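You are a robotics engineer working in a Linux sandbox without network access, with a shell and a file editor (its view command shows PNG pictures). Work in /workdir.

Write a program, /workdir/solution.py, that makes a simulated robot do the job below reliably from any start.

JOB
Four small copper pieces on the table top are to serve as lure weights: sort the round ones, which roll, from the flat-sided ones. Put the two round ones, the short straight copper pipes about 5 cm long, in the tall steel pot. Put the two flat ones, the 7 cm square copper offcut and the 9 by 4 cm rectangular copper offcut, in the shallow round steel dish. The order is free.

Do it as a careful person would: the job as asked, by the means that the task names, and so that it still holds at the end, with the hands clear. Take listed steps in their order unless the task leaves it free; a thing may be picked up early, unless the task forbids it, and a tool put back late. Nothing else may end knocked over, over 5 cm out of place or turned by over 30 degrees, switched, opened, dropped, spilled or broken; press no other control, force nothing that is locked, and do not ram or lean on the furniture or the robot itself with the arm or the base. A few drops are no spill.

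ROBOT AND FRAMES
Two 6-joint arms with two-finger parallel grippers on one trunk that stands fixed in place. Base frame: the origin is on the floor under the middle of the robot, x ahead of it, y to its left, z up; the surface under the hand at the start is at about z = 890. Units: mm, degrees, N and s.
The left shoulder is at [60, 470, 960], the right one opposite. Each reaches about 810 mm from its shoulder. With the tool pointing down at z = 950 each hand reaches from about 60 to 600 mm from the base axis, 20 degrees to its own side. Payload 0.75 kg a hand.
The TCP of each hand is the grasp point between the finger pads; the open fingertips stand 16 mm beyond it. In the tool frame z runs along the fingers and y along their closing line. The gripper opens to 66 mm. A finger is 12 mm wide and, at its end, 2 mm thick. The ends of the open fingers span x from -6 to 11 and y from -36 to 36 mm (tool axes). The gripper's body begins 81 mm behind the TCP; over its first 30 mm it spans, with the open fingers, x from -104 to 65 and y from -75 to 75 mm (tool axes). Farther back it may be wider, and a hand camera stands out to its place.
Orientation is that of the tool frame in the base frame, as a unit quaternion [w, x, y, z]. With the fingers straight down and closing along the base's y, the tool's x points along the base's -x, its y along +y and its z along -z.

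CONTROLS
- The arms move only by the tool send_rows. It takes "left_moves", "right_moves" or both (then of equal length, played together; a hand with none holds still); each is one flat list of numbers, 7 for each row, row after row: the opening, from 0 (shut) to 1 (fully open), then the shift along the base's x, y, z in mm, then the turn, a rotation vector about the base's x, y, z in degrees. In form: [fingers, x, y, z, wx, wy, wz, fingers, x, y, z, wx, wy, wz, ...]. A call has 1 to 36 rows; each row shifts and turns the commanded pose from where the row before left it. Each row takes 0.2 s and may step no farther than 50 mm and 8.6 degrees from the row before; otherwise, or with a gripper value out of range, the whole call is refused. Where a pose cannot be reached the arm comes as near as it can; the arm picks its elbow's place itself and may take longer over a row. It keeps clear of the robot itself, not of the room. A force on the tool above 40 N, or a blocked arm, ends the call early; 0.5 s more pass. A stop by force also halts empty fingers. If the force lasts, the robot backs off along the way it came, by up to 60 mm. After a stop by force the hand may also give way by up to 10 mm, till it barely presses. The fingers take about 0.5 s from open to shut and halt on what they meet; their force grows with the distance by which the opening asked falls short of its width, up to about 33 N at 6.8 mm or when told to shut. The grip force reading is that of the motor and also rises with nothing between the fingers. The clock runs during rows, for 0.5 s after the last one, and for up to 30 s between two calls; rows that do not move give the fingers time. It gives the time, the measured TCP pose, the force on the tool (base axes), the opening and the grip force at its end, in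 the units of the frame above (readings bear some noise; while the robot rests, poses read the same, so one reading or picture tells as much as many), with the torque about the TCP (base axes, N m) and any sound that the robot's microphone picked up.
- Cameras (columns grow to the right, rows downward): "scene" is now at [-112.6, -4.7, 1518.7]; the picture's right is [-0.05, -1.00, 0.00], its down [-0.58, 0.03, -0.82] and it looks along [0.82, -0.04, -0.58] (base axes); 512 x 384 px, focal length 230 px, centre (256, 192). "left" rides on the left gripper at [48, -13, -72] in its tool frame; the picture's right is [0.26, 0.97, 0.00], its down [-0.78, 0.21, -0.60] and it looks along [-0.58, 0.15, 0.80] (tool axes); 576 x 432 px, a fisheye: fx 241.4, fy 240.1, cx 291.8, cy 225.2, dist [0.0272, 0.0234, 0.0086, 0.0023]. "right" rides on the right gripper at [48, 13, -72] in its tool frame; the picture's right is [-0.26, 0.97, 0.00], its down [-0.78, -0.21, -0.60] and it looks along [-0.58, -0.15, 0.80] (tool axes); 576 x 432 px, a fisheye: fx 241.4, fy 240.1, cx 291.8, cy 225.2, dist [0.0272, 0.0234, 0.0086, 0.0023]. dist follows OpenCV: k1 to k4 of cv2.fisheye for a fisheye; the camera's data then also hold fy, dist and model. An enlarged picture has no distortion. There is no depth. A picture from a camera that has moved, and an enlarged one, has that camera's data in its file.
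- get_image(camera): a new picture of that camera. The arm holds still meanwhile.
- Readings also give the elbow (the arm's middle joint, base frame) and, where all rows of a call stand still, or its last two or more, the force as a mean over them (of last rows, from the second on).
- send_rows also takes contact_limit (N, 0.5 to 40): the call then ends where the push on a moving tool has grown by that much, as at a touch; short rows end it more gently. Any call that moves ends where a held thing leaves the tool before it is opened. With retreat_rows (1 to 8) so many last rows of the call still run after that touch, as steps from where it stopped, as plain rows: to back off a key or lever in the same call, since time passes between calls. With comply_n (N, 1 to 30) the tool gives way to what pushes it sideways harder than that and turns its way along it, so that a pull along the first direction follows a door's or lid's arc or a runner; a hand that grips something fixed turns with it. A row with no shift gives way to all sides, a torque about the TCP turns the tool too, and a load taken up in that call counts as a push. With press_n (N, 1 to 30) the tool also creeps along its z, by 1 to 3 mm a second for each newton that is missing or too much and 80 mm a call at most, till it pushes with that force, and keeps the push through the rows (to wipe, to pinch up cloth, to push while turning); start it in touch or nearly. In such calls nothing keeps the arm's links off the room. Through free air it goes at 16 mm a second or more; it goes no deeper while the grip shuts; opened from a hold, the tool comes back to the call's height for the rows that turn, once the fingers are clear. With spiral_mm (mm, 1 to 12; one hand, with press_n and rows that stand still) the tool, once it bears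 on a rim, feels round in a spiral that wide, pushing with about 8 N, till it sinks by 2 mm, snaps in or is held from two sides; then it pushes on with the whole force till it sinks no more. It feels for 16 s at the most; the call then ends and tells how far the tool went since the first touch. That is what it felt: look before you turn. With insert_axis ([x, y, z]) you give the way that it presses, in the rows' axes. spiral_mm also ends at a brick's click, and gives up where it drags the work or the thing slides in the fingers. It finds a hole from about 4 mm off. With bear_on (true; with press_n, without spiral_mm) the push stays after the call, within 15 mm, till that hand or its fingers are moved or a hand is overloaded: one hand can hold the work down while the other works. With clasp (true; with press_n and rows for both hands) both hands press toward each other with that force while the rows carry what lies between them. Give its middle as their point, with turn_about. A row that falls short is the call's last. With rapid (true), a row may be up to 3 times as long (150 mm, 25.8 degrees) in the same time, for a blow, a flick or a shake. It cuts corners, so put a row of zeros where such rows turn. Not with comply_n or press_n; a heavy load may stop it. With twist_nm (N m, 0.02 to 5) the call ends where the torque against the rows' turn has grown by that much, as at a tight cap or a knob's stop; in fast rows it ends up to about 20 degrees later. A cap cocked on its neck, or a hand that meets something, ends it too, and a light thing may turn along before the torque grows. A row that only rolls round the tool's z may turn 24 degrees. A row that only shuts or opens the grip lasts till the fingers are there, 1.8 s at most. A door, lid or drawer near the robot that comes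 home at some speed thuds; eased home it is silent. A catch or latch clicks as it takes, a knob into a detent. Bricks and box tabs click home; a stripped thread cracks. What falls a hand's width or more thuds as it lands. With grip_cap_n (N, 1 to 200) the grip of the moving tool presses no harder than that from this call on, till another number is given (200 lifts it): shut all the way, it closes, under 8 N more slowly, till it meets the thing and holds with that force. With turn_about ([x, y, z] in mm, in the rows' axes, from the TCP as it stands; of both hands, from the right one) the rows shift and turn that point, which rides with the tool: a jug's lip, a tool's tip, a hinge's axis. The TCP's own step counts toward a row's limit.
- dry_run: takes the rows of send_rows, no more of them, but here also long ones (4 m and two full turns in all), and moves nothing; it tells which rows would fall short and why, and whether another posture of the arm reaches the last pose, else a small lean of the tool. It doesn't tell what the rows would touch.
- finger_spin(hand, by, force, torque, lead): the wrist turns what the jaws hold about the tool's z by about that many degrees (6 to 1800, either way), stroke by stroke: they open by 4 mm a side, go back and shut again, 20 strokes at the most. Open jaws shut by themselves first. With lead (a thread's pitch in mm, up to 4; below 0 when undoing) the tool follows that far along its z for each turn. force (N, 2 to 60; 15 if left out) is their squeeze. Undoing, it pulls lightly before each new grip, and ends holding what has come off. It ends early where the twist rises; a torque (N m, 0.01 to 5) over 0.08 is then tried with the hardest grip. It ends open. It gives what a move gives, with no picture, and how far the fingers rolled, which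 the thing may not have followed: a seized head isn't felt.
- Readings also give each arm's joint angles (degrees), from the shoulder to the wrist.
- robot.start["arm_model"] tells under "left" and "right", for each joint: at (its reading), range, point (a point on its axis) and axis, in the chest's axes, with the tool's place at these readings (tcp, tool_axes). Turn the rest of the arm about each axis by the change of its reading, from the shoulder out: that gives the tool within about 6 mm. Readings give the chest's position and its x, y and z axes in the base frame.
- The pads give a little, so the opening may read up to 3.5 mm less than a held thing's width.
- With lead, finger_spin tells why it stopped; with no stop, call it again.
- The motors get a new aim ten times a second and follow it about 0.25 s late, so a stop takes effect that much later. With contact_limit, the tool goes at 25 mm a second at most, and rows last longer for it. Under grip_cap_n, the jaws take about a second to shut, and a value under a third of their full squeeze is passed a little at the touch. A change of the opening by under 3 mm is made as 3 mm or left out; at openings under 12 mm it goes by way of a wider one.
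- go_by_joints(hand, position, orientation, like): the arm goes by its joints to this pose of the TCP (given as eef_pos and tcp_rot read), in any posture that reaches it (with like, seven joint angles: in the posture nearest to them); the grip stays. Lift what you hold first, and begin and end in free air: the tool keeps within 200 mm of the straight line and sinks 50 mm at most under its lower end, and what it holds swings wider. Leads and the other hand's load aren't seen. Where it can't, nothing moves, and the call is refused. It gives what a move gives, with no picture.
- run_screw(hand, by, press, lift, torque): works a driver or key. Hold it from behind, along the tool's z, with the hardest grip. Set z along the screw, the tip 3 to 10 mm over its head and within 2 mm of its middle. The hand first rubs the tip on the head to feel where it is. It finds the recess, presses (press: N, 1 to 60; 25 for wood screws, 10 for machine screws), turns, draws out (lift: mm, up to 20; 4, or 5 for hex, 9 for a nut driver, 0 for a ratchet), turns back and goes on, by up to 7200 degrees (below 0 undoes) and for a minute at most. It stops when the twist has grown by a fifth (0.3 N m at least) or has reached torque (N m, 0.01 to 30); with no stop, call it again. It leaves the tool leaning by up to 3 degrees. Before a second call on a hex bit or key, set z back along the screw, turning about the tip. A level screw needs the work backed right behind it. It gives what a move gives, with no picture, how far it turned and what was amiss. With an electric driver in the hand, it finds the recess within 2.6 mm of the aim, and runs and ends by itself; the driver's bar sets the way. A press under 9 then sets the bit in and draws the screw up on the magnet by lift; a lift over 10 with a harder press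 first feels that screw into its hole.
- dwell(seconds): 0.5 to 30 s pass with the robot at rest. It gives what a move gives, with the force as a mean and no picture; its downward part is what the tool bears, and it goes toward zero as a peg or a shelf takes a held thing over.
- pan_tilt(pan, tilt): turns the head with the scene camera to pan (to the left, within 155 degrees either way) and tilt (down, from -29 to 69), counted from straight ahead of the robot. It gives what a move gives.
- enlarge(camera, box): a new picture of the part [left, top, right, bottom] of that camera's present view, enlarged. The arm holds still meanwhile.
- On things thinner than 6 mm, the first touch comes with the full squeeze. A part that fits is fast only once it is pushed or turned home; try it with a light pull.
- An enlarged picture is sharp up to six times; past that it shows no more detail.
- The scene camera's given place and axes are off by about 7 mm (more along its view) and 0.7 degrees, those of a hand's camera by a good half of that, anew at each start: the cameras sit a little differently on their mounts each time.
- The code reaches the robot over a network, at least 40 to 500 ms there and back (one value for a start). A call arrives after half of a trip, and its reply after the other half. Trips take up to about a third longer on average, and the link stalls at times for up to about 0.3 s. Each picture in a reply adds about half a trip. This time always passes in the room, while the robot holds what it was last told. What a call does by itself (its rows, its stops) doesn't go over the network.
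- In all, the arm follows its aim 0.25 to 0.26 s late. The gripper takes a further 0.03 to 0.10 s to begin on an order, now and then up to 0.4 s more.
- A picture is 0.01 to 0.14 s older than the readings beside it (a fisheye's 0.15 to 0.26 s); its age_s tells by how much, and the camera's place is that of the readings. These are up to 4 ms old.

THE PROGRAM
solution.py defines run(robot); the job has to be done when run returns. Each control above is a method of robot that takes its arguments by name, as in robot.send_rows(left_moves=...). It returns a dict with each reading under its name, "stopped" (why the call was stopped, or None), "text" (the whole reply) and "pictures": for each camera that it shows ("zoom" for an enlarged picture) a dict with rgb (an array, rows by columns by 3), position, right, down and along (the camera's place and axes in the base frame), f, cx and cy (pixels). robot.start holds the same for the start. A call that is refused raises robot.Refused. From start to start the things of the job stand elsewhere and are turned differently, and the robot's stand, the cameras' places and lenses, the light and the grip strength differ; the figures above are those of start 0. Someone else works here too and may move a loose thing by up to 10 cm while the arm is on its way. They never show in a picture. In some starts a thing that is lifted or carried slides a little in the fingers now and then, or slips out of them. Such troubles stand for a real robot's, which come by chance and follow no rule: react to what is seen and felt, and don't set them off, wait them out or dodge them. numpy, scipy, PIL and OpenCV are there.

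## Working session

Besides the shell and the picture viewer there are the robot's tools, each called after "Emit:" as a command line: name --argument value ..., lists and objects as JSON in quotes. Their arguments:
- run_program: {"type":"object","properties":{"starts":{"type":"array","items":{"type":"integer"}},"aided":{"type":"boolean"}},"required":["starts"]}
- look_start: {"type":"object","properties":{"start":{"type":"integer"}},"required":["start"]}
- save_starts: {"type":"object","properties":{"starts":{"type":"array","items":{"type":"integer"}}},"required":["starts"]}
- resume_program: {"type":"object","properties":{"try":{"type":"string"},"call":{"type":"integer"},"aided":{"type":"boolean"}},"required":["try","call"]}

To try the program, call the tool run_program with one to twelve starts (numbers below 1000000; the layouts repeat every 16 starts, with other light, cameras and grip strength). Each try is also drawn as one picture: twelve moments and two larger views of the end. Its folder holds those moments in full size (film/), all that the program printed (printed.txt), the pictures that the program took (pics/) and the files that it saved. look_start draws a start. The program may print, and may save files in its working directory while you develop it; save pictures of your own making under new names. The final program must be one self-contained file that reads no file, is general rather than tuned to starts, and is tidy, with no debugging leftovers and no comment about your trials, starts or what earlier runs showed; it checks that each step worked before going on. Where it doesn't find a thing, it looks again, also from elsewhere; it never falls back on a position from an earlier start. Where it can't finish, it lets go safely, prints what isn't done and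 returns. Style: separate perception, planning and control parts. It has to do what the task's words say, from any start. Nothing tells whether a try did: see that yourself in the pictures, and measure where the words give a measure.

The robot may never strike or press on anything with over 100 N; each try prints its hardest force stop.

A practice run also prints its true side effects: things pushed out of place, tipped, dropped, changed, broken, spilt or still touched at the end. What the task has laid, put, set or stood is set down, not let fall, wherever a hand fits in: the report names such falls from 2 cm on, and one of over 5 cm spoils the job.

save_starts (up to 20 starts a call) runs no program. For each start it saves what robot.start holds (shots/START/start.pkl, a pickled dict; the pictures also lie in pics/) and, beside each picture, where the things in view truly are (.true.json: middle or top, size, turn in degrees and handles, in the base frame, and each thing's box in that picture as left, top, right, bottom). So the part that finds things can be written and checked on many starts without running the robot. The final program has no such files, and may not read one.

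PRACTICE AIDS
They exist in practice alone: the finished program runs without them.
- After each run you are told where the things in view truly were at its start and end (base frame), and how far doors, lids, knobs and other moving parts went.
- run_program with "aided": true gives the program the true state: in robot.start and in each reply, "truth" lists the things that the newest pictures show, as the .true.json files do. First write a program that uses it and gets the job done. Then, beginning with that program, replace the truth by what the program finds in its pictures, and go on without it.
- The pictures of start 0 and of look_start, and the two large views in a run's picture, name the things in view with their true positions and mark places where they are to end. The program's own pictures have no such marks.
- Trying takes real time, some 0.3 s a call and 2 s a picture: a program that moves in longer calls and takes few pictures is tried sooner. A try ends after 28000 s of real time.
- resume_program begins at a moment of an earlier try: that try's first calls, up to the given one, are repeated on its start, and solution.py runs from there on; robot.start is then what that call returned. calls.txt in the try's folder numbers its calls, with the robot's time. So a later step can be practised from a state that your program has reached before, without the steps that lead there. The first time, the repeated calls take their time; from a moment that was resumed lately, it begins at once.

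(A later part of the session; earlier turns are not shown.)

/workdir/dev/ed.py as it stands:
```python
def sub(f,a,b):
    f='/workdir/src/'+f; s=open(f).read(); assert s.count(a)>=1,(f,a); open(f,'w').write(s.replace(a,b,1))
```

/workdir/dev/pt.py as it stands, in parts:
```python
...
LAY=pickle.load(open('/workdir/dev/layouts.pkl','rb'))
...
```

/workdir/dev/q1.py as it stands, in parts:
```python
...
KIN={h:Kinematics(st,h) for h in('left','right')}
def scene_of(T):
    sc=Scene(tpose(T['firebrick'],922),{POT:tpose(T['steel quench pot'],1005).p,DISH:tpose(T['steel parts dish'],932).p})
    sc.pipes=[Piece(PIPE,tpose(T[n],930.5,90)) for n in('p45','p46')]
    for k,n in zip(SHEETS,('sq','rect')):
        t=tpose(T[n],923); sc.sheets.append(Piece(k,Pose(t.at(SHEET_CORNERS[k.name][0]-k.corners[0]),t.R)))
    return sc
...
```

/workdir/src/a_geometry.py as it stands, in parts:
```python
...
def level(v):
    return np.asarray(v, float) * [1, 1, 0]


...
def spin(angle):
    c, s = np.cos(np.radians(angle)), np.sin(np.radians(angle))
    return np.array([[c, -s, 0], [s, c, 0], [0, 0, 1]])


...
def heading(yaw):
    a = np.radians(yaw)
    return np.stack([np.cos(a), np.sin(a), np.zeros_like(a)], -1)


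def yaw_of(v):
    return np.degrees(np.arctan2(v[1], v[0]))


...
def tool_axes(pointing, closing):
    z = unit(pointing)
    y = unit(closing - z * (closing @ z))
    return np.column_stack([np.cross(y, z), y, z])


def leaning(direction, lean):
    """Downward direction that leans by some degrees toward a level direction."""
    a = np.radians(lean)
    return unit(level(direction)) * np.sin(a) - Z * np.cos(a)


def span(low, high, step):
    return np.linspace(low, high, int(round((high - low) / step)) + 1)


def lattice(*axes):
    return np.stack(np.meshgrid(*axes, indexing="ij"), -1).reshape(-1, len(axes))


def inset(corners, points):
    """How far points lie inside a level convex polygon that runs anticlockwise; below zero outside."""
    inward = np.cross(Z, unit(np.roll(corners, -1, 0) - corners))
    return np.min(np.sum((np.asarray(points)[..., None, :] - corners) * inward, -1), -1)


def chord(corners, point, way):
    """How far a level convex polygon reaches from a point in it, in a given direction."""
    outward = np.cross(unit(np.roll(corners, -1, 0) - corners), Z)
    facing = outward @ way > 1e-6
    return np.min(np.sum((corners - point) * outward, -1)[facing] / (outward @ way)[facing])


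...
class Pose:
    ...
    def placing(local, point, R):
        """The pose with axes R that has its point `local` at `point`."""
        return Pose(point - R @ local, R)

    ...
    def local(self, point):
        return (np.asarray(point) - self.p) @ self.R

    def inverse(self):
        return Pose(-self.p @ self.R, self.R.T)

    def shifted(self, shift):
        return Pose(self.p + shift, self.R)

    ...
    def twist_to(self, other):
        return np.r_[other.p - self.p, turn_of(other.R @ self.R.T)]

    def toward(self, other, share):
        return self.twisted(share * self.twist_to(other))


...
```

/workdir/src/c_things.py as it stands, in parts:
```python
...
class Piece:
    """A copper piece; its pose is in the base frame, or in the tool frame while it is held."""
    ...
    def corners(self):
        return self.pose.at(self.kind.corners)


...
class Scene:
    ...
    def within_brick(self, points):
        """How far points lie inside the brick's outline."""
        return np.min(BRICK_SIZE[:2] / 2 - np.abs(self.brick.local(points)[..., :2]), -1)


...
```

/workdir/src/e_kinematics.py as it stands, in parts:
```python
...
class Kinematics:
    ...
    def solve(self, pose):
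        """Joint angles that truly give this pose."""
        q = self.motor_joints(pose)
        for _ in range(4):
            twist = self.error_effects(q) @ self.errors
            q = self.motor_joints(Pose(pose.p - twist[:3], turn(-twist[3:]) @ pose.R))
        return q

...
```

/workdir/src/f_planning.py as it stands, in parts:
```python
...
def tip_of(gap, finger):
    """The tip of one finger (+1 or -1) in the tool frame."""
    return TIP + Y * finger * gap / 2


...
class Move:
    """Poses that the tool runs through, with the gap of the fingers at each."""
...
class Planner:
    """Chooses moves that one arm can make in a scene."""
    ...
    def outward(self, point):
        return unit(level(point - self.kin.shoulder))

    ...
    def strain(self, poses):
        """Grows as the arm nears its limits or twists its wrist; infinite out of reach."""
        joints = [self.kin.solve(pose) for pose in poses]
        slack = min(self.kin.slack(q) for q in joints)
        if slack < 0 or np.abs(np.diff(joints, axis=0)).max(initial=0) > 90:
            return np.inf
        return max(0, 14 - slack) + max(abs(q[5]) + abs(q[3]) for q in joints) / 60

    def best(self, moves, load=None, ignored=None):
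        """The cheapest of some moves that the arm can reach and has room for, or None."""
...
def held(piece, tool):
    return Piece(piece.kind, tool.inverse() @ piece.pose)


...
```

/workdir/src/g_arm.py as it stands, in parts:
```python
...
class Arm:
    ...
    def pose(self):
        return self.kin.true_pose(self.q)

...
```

```bash
cd /workdir && cat > src/fa_sheets.py <<'E'
# ----------------------------------------------------------------------------
# Planning: the sheets
# ----------------------------------------------------------------------------
# A sheet is too thin to pinch off the brick. It is slid part way over the brick's front edge, turned
# first if it lies the wrong way, and taken by its faces with one finger under it.
FULL_BITE = 22.0  # how far the lower finger is meant to get under a sheet
EDGE_DEPTHS = (22.0, 18.0, 14.0, 11.0)  # how far a sheet's centre of weight may stay inside the edge
TURNING_GAP, LAYING_GAP = 54.0, 30.0


def lower_finger(R):
    return -np.sign(R[2, 1])


def slanted_axes(way, slope, flip):
    """Tool axes that point some degrees below a level way, with one finger above the other."""
    return tool_axes(leaning(way, 90 - slope), flip * Z)


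def scoop_lines(planner, sheet):
    """Ways for a finger to go under a sheet's overhang: each with its cost, the tip's end and the bite."""
    brick = planner.scene.brick
    toward_arm = np.sign(np.cross(brick.R[:, 1], planner.outward(sheet.pose.p))[2])
    for azimuth, offset in lattice(span(-15, 37.5, 7.5), span(-12, 12, 6)):
        way = spin(toward_arm * azimuth) @ brick.R[:, 1]
        side = np.cross(Z, way)
        point = sheet.pose.p + side * offset
        rim = min(chord(sheet.corners, point + side * aside, -way) for aside in (-4, 4))
        cosine, sine, _ = heading(abs(azimuth))
        face = (brick.local(point)[1] + BRICK_SIZE[1] / 2 + 3.5 + TIP_HALF_WIDTH * sine) / cosine
        bite = min(rim - face, FULL_BITE)
        yield abs(offset) / 3 + abs(azimuth - 15) / 10 - 2 * bite, way, point - way * (rim - bite), bite


def sheet_scoops(planner, sheet, least_bite):
    """Moves that come down before a sheet, go under it, raise its near end and shut on it."""
    for cost, way, tip, bite in scoop_lines(planner, sheet):
        if bite < least_bite:
            continue
        over_finger = max(chord(sheet.corners, tip + np.cross(Z, way) * aside, -way) for aside in (-9, 0, 9))
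        ahead = (sheet.corners - tip) @ way
        for slope, flip in lattice((26, 32), (1, -1)):
            R = slanted_axes(way, slope, flip)
            lower = tip_of(FULL_GAP, lower_finger(R))
            under = Pose.placing(lower, tip - Z * (over_finger * np.tan(np.radians(slope - 6)) + 4.5), R)
            before = under.shifted(way * (ahead.min() - 10))
            raised = Pose.placing(lower, tip + Z, R)
            shut = Pose.placing(TIP, tip + way * (ahead.max() + 4) - R[:, 2] * ahead.max() + Z * 2, R)
            yield Move([before.shifted(Z * 55), before, under, raised, shut], [FULL_GAP] * 4 + [0.0],
                       cost + slope / 6)


def plan_scoop(planner, sheet, least_bite):
    return planner.best(sheet_scoops(planner, sheet, least_bite), ignored=sheet)


def scooped(sheet, scoop):
    """A sheet as it sits in the tool frame after a scoop."""
    under = scoop.poses[2]
    tip = under.at(tip_of(FULL_GAP, lower_finger(under.R)))
    flat = tool_axes(level(under.R[:, 2]), under.R[:, 1])
    return held(sheet, Pose.placing(TIP + Z * 3, level(tip) + Z * sheet.pose.p[2], flat))


def way_is_free(scene, sheet, goal):
    """Whether a sheet can slide to a pose without coming nearer than a few millimetres to another piece."""
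    others = [other for other in scene.sheets if other is not sheet]

    def room(pose):
        moved = Piece(sheet.kind, pose)
        return -max([inset(moved.corners, other.hull).max() for other in others + scene.pipes]
                    + [inset(other.corners, moved.hull).max() for other in others], default=-np.inf)

    least = min(6, room(sheet.pose) - 0.5)
    return all(room(sheet.pose.toward(goal, share)) >= least for share in span(0.125, 1, 0.125))


def on_brick(scene, kind, along, depth, R):
    """A sheet with its centre of weight some way along the brick and inside its front edge."""
    return Piece(kind, Pose(scene.brick.at([along, depth - BRICK_SIZE[1] / 2, SHEET_THICKNESS]), R))


def best_bite(taker, sheet):
    return max(bite for *_, bite in scoop_lines(taker, sheet))


def plan_edge_place(taker, sheet, bite):
    """The nearest pose at the edge that a sheet can slide to and the arm of `taker` can take it from."""
    scene = taker.scene
    bites = [best_bite(taker, on_brick(scene, sheet.kind, 0, depth, sheet.pose.R)) for depth in EDGE_DEPTHS]
    if max(bites) < bite:
        return None
    depth = EDGE_DEPTHS[int(np.argmax(np.round(bites)))]
    places = [on_brick(scene, sheet.kind, along, depth, sheet.pose.R) for along in span(-90, 90, 10)]
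    for place in sorted(places, key=lambda place: np.linalg.norm(place.pose.p - sheet.pose.p)):
        if way_is_free(scene, sheet, place.pose):
            scoop = taker.best(sheet_scoops(taker, place, max(bites) - 1.5), ignored=sheet)
            if scoop and taker.strain(scoop.poses) < 4:
                return place.pose
    return None


def pressings(sheet, goal, point, closing, gap, leans):
    """Moves that set the fingertips on a point of a sheet and take it along to its goal."""
    carry = goal @ sheet.pose.inverse()
    for lean, flip in lattice(leans, (1, -1)):
        R = tool_axes(leaning(np.cross(closing, Z), lean), flip * closing)
        foot = TIP - X * TIP_HALF_WIDTH * np.clip(10 * R[2, 0], -1, 1)
        start = Pose.placing(foot, point + Z * 2, R)
        yield Move([start.shifted(Z * 50), start, carry @ start], [gap] * 3, abs(lean) / 6)


def plan_slide(planner, sheet, goal):
    point = sheet.pose.p + planner.scene.brick.R[:, 1] * 4
    closing = np.cross(Z, planner.outward(point))
    return planner.best(pressings(sheet, goal, point, closing, 0.0, (0, 15, 30)), ignored=sheet)


def plan_turn(planner, sheet, goal):
    """A move with two fingertips far apart on a sheet, both over the brick all the way."""
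    moves = []
    for line in heading(span(0, 165, 15)):
        tips = np.array([line, -line]) * (TURNING_GAP / 2 + 1)
        trail = np.array([sheet.pose.toward(goal, share).at(tips) for share in span(0, 1, 0.125)])
        room = min(inset(sheet.kind.corners, tips).min(), planner.scene.within_brick(trail).min() - 2)
        if room > 5:
            moves += [replace(move, cost=move.cost - min(room, 12) / 3) for move in
                      pressings(sheet, goal, sheet.pose.p, sheet.pose.R @ line, TURNING_GAP, span(-30, 30, 15))]
    return planner.best(moves, ignored=sheet)


def turning_places(taker, sheet):
    """Poses on the brick to turn a sheet to, so that a long part of it points over the front edge."""
    scene, angles = taker.scene, span(-180, 170, 10)
    good = np.array([best_bite(taker, on_brick(scene, sheet.kind, 0, 14, spin(angle) @ sheet.pose.R)) > FULL_BITE - 1
                     for angle in angles])
    places = [(abs(angle), on_brick(scene, sheet.kind, along, depth, spin(angle) @ sheet.pose.R).pose)
              for angle in angles[good & np.roll(good, 1) & np.roll(good, -1) & (np.abs(angles) <= 90)]
              for along, depth in lattice(span(-84, 84, 12), span(33, 81, 12))]
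    places.sort(key=lambda place: place[0] + np.linalg.norm(place[1].p - sheet.pose.p))
    return (pose for angle, pose in places[:150] if angle and way_is_free(scene, sheet, pose))


def cheapest_side(planners, plan, *arguments):
    moves = {side: plan(planner, *arguments) for side, planner in planners.items()}
    return min((side for side in moves if moves[side]), key=lambda side: moves[side].cost, default=None)


def plan_shift(planners, taker, bite):
    """The side, the sheet, the planning function and the goal of a slide or turn that brings a scoop nearer."""
    for plan in (plan_slide, plan_turn):
        for sheet in taker.scene.sheets:
            goals = [plan_edge_place(taker, sheet, bite)] if plan is plan_slide else turning_places(taker, sheet)
            for goal in filter(None, goals):
                side = cheapest_side(planners, plan, sheet, goal)
                if side:
                    return side, sheet, plan, goal
    return None


def sheet_layings(load, middle, outward):
    """Moves that stand a held sheet on its far end, let it down on the lower finger and draw that away."""
    low, high = load.corners.min(0), load.corners.max(0)
    length = high[2] - low[2]
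    for azimuth, ahead, flip in lattice(span(-30, 30, 10), (6, 10), (1, -1)):
        way = spin(azimuth) @ outward
        foot = middle + way * (length / 2 + ahead)
        stand = Pose.placing([(low[0] + high[0]) / 2, 0, high[2]], foot + Z, slanted_axes(way, 42, flip))
        lower = tip_of(LAYING_GAP, lower_finger(stand.R))
        first = stand.at(TIP)
        last = first + way * ((foot - first) @ way - length + 4) + Z * (middle[2] + 8 - first[2])
        down = [Pose.placing(lower, tip, slanted_axes(way, slope, flip))
                for tip, slope in ((first, 46), (last, 78), (last - way * 10, 82))]
        yield Move([stand.shifted(Z * 50), stand, *down, down[-1].shifted(Z * 50)], [0.0] * 2 + [LAYING_GAP] * 4,
                   abs(azimuth) / 10 + ahead / 2)


def plan_laying(planner, load, middle):
    """A move that lays a held sheet flat around a point."""
    return planner.best(sheet_layings(load, middle, planner.outward(middle)))


def dish_floor(scene):
    return level(scene.vessels[DISH]) + Z * DISH.floor_z


E
cd dev; python3 - <<'E'
from ed import sub
sub('f_planning.py','> -160','> -200')
sub('f_planning.py','max(abs(q[5]) + abs(q[3]) for q in joints) / 60','max(q[5] ** 2 + q[3] ** 2 for q in joints) / 80 ** 2')
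E
cat > q2.py <<'E'
from q1 import *
ang=lambda g:round(yaw_of(g.R[:,2]))
for s,T in LAY.items():
    if len(sys.argv)>1 and str(s) not in sys.argv[1:]: continue
    sc=scene_of(T); sc.pipes=[]; pl={h:Planner(k,sc) for h,k in KIN.items()}; R=pl['right']; t0=time.time(); print('==',s)
    for it in range(8):
        if not sc.sheets: break
        done=False
        for sh in sc.sheets:
            m=plan_scoop(R,sh,16)
            if m:
                load=scooped(sh,m); l=plan_laying(R,load,dish_floor(sc))
                print('  scoop',sh.kind.name[:4],'az',ang(m.poses[1]),'slope %.0f'%np.degrees(np.arcsin(-m.poses[1].R[2,2])),'c%.1f'%(m.cost+44-26/6),'q',R.kin.solve(m.poses[2]).round(),'load',load.pose.p,'lay',l and (ang(l.poses[1]),'%.1f'%l.cost,l.poses[1].R[2,1]*m.poses[1].R[2,1]>0),'%.1f'%(time.time()-t0)); sc.sheets.remove(sh); done=True; break
        if done: continue
        r=plan_shift(pl,R,19)
        if not r: print('STUCK'); break
        side,sh,plan,g=r
        print(' ',plan.__name__,side,sh.kind.name[:4],sc.brick.local(sh.pose.p)[:2],'->',sc.brick.local(g.p)[:2],sh.pose.twist_to(g)[5].round(),'%.1f'%(time.time()-t0)); sh.pose=g
E
timeout 550 python3 q2.py
```

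```text
== 0
  plan_slide right rect [ 26.6 -23.8] -> [ 30. -39.] 0.0 0.2
  scoop rect az 0 slope 26 c2.3 q [ 80.  36.  80. -70.  70.  20.] load [ 4.   0.  42.3] lay (8, '6.6', np.True_) 0.5
  plan_turn left squa [-79.   5.] -> [-84.   0.] -60.0 0.8
  plan_slide left squa [-84.   0.] -> [-80. -43.] 0.0 0.9
  scoop squa az 15 slope 26 c0.8 q [ 80.  49.  57. -69.  62.   4.] load [ 4.   0.  40.9] lay (8, '6.6', np.True_) 1.1
== 1
  plan_slide left squa [-13.1 -33.3] -> [-10. -46.] 0.0 0.2
  scoop squa az 23 slope 26 c7.0 q [ 81.  41.  72. -74.  53.   9.] load [16.   0.  31.8] lay (14, '6.6', np.True_) 0.5
  plan_slide left rect [ 90.  -26.1] -> [ 90. -39.] 0.0 0.6
  scoop rect az 0 slope 26 c2.9 q [ 81.  34.  85. -70.  71.  23.] load [ 4.   0.  40.5] lay (14, '6.5', np.True_) 0.9
== 2
  plan_slide left rect [ 92.4 -20.2] -> [ 90. -39.] 0.0 0.2
  scoop rect az 8 slope 26 c4.1 q [ 83.  29.  93. -74.  65.  25.] load [ 4.   0.  41.3] lay (15, '6.6', np.True_) 0.5
  plan_turn left squa [  7.7 -17.9] -> [ 12. -12.] 30.0 0.8
  plan_slide left squa [ 12. -12.] -> [ 10. -43.] 0.0 1.0
  scoop squa az 0 slope 26 c4.2 q [ 84.  51.  52. -66.  79.  10.] load [10.   0.  38.3] lay (15, '8.5', np.True_) 1.4
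== 3
  plan_slide left squa [-76.1 -22.6] -> [-80. -39.] 0.0 0.2
  scoop squa az 15 slope 26 c4.3 q [ 85.  36.  81. -73.  62.  18.] load [ 4.   0.  42.6] lay (7, '6.6', np.True_) 0.5
  plan_slide right rect [68.5 -2.1] -> [ 70. -39.] 0.0 0.6
  scoop rect az 15 slope 26 c1.3 q [ 83.  13. 121. -84.  57.  36.] load [ 4.   0.  43.4] lay (7, '6.6', np.True_) 0.9
== 4
  plan_turn left squa [-26.3 -16.5] -> [-24. -12.] -50.0 0.3
  plan_slide left squa [-24. -12.] -> [ -0. -39.] 0.0 0.6
  scoop squa az 15 slope 26 c6.7 q [ 85.  42.  69. -71.  64.  12.] load [ 4.   0.  42.6] lay (18, '6.6', np.True_) 0.9
  plan_turn left rect [77.8  5.4] -> [72. -0.] -40.0 1.3
  plan_slide left rect [72. -0.] -> [ 70. -43.] 0.0 1.4
  scoop rect az 30 slope 26 c2.9 q [ 82.  22. 105. -89.  45.  27.] load [ 4.   0.  43.4] lay (18, '6.6', np.True_) 1.7
== 5
  plan_slide left squa [-41.3   2.2] -> [-40. -46.] 0.0 0.1
  scoop squa az 0 slope 26 c6.4 q [ 87.  47.  59. -66.  80.  14.] load [-2.   0.  33.5] lay (13, '6.7', np.True_) 0.4
  plan_slide right rect [57.9  2.9] -> [ 60. -43.] 0.0 0.6
  scoop rect az 15 slope 26 c1.1 q [ 86.  21. 106. -79.  60.  30.] load [ 4.   0.  38.7] lay (13, '6.6', np.True_) 0.9
== 6
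  plan_slide left squa [-31.9 -25.5] -> [-30. -46.] 0.0 0.2
  scoop squa az 8 slope 26 c10.3 q [ 89.  43.  67. -68.  74.  15.] load [16.   0.  32.7] lay (15, '6.7', np.True_) 0.5
  plan_turn right rect [ 74.  -35.2] -> [ 72. -24.] 50.0 0.8
  plan_slide right rect [ 72. -24.] -> [ 70. -43.] 0.0 0.9
  scoop rect az 0 slope 26 c2.4 q [ 89.  28.  95. -68.  76.  30.] load [ 4.   0.  39.4] lay (15, '6.6', np.True_) 1.2
== 7
  plan_slide left squa [-57.6  12.5] -> [-60. -46.] 0.0 0.2
  scoop squa az 15 slope 26 c6.7 q [ 89.  42.  70. -70.  67.  13.] load [ 4.   0.  35.4] lay (15, '6.7', np.True_) 0.4
  plan_slide right rect [ 96.1 -27.2] -> [ 90. -43.] 0.0 0.6
  scoop rect az 15 slope 26 c1.2 q [ 88.  17. 114. -79.  61.  34.] load [ 4.   0.  39.5] lay (15, '6.6', np.True_) 0.9
== 8
  plan_slide left squa [-17.2 -33.7] -> [-20. -46.] 0.0 0.2
  scoop squa az 0 slope 26 c7.2 q [ 90.  43.  68. -66.  81.  19.] load [-2.   0.  33.5] lay (16, '6.7', np.True_) 0.4
  plan_slide right rect [80.3  0.7] -> [ 80. -46.] 0.0 0.6
  scoop rect az 38 slope 26 c12.1 q [  83.    7.  129. -102.   41.   41.] load [-2.   0.  45.7] lay (16, '6.6', np.True_) 0.8
== 9
  plan_slide right rect [ 49.9 -25.5] -> [ 60. -43.] 0.0 0.2
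  scoop rect az 23 slope 26 c2.3 q [ 82.  11. 124. -91.  50.  37.] load [ 4.  0. 42.] lay (7, '6.6', np.True_) 0.5
  plan_turn left squa [-42.6  -2.8] -> [-48.   0.] 60.0 0.8
  plan_slide left squa [-48.   0.] -> [-50. -43.] 0.0 1.0
  scoop squa az -7 slope 26 c2.9 q [ 86.  45.  63. -64.  85.  18.] load [ 4.   0.  38.5] lay (7, '6.6', np.True_) 1.2
== 10
  plan_slide left rect [83.3  1.1] -> [ 90. -39.] 0.0 0.1
  scoop rect az 0 slope 26 c2.7 q [ 81.  48.  58. -67.  75.  11.] load [ 4.   0.  40.5] lay (18, '6.5', np.True_) 0.5
  plan_turn left squa [ 14.5 -31.2] -> [ 12. -12.] -60.0 0.8
  plan_slide left squa [ 12. -12.] -> [ 10. -43.] 0.0 1.0
  scoop squa az 30 slope 26 c4.7 q [ 78.  45.  63. -71.  45.   1.] load [10.   0.  38.6] lay (18, '6.5', np.True_) 1.3
== 11
  plan_slide left squa [ -9.4 -22.4] -> [-10. -43.] 0.0 0.1
  scoop squa az 15 slope 26 c0.8 q [ 80.  50.  55. -68.  62.   3.] load [ 4.   0.  38.8] lay (15, '6.5', np.True_) 0.5
  plan_slide left rect [ 70.2 -31.2] -> [ 70. -43.] 0.0 0.6
  scoop rect az 15 slope 26 c1.0 q [ 79.  34.  85. -76.  56.  18.] load [ 4.   0.  39.2] lay (15, '6.5', np.True_) 0.9
== 12
  plan_slide left rect [22.2 -4. ] -> [ 20. -39.] 0.0 0.5
  scoop rect az 0 slope 26 c7.8 q [ 86.  49.  56. -66.  80.  12.] load [16.   0.  40.5] lay (17, '6.6', np.True_) 0.8
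  plan_slide left squa [-68. -15.] -> [ 40. -46.] 0.0 1.6
  scoop squa az 0 slope 26 c12.3 q [ 86.  44.  65. -66.  78.  16.] load [16.   0.  33.5] lay (17, '6.6', np.True_) 1.9
== 13
  plan_slide left squa [  1.3 -15.9] -> [ 20. -39.] 0.0 0.3
  scoop squa az 15 slope 26 c8.1 q [ 74.  39.  75. -75.  53.  11.] load [16.   0.  39.4] lay (18, '7.7', np.True_) 0.8
  plan_slide left rect [ 82.3 -11.3] -> [ 80. -39.] 0.0 1.0
  scoop rect az 15 slope 26 c1.2 q [ 71.  27.  96. -83.  49.  23.] load [ 4.   0.  43.2] lay (8, '6.5', np.True_) 1.3
== 14
  plan_slide left squa [-14.2 -22.3] -> [-10. -43.] 0.0 0.1
  scoop squa az 15 slope 26 c5.3 q [ 79.  39.  76. -74.  58.  14.] load [-2.   0.  40.1] lay (11, '6.6', np.True_) 0.4
  plan_slide left rect [ 89.5 -24.8] -> [ 90. -39.] 0.0 0.6
  scoop rect az 8 slope 26 c5.3 q [ 78.  27.  97. -77.  61.  25.] load [ 4.   0.  41.3] lay (11, '6.5', np.True_) 0.9
== 15
  plan_slide left squa [-66.4   4.1] -> [-70. -39.] 0.0 0.1
  scoop squa az 8 slope 26 c1.4 q [ 93.  50.  55. -66.  80.  11.] load [ 4.   0.  41.9] lay (29, '6.4', np.True_) 0.3
  plan_slide right rect [70.1 -4.8] -> [ 70. -39.] 0.0 0.5
  scoop rect az 8 slope 26 c1.7 q [ 94.  24. 102. -70.  73.  32.] load [ 4.   0.  42.3] lay (29, '6.4', np.True_) 0.7
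```

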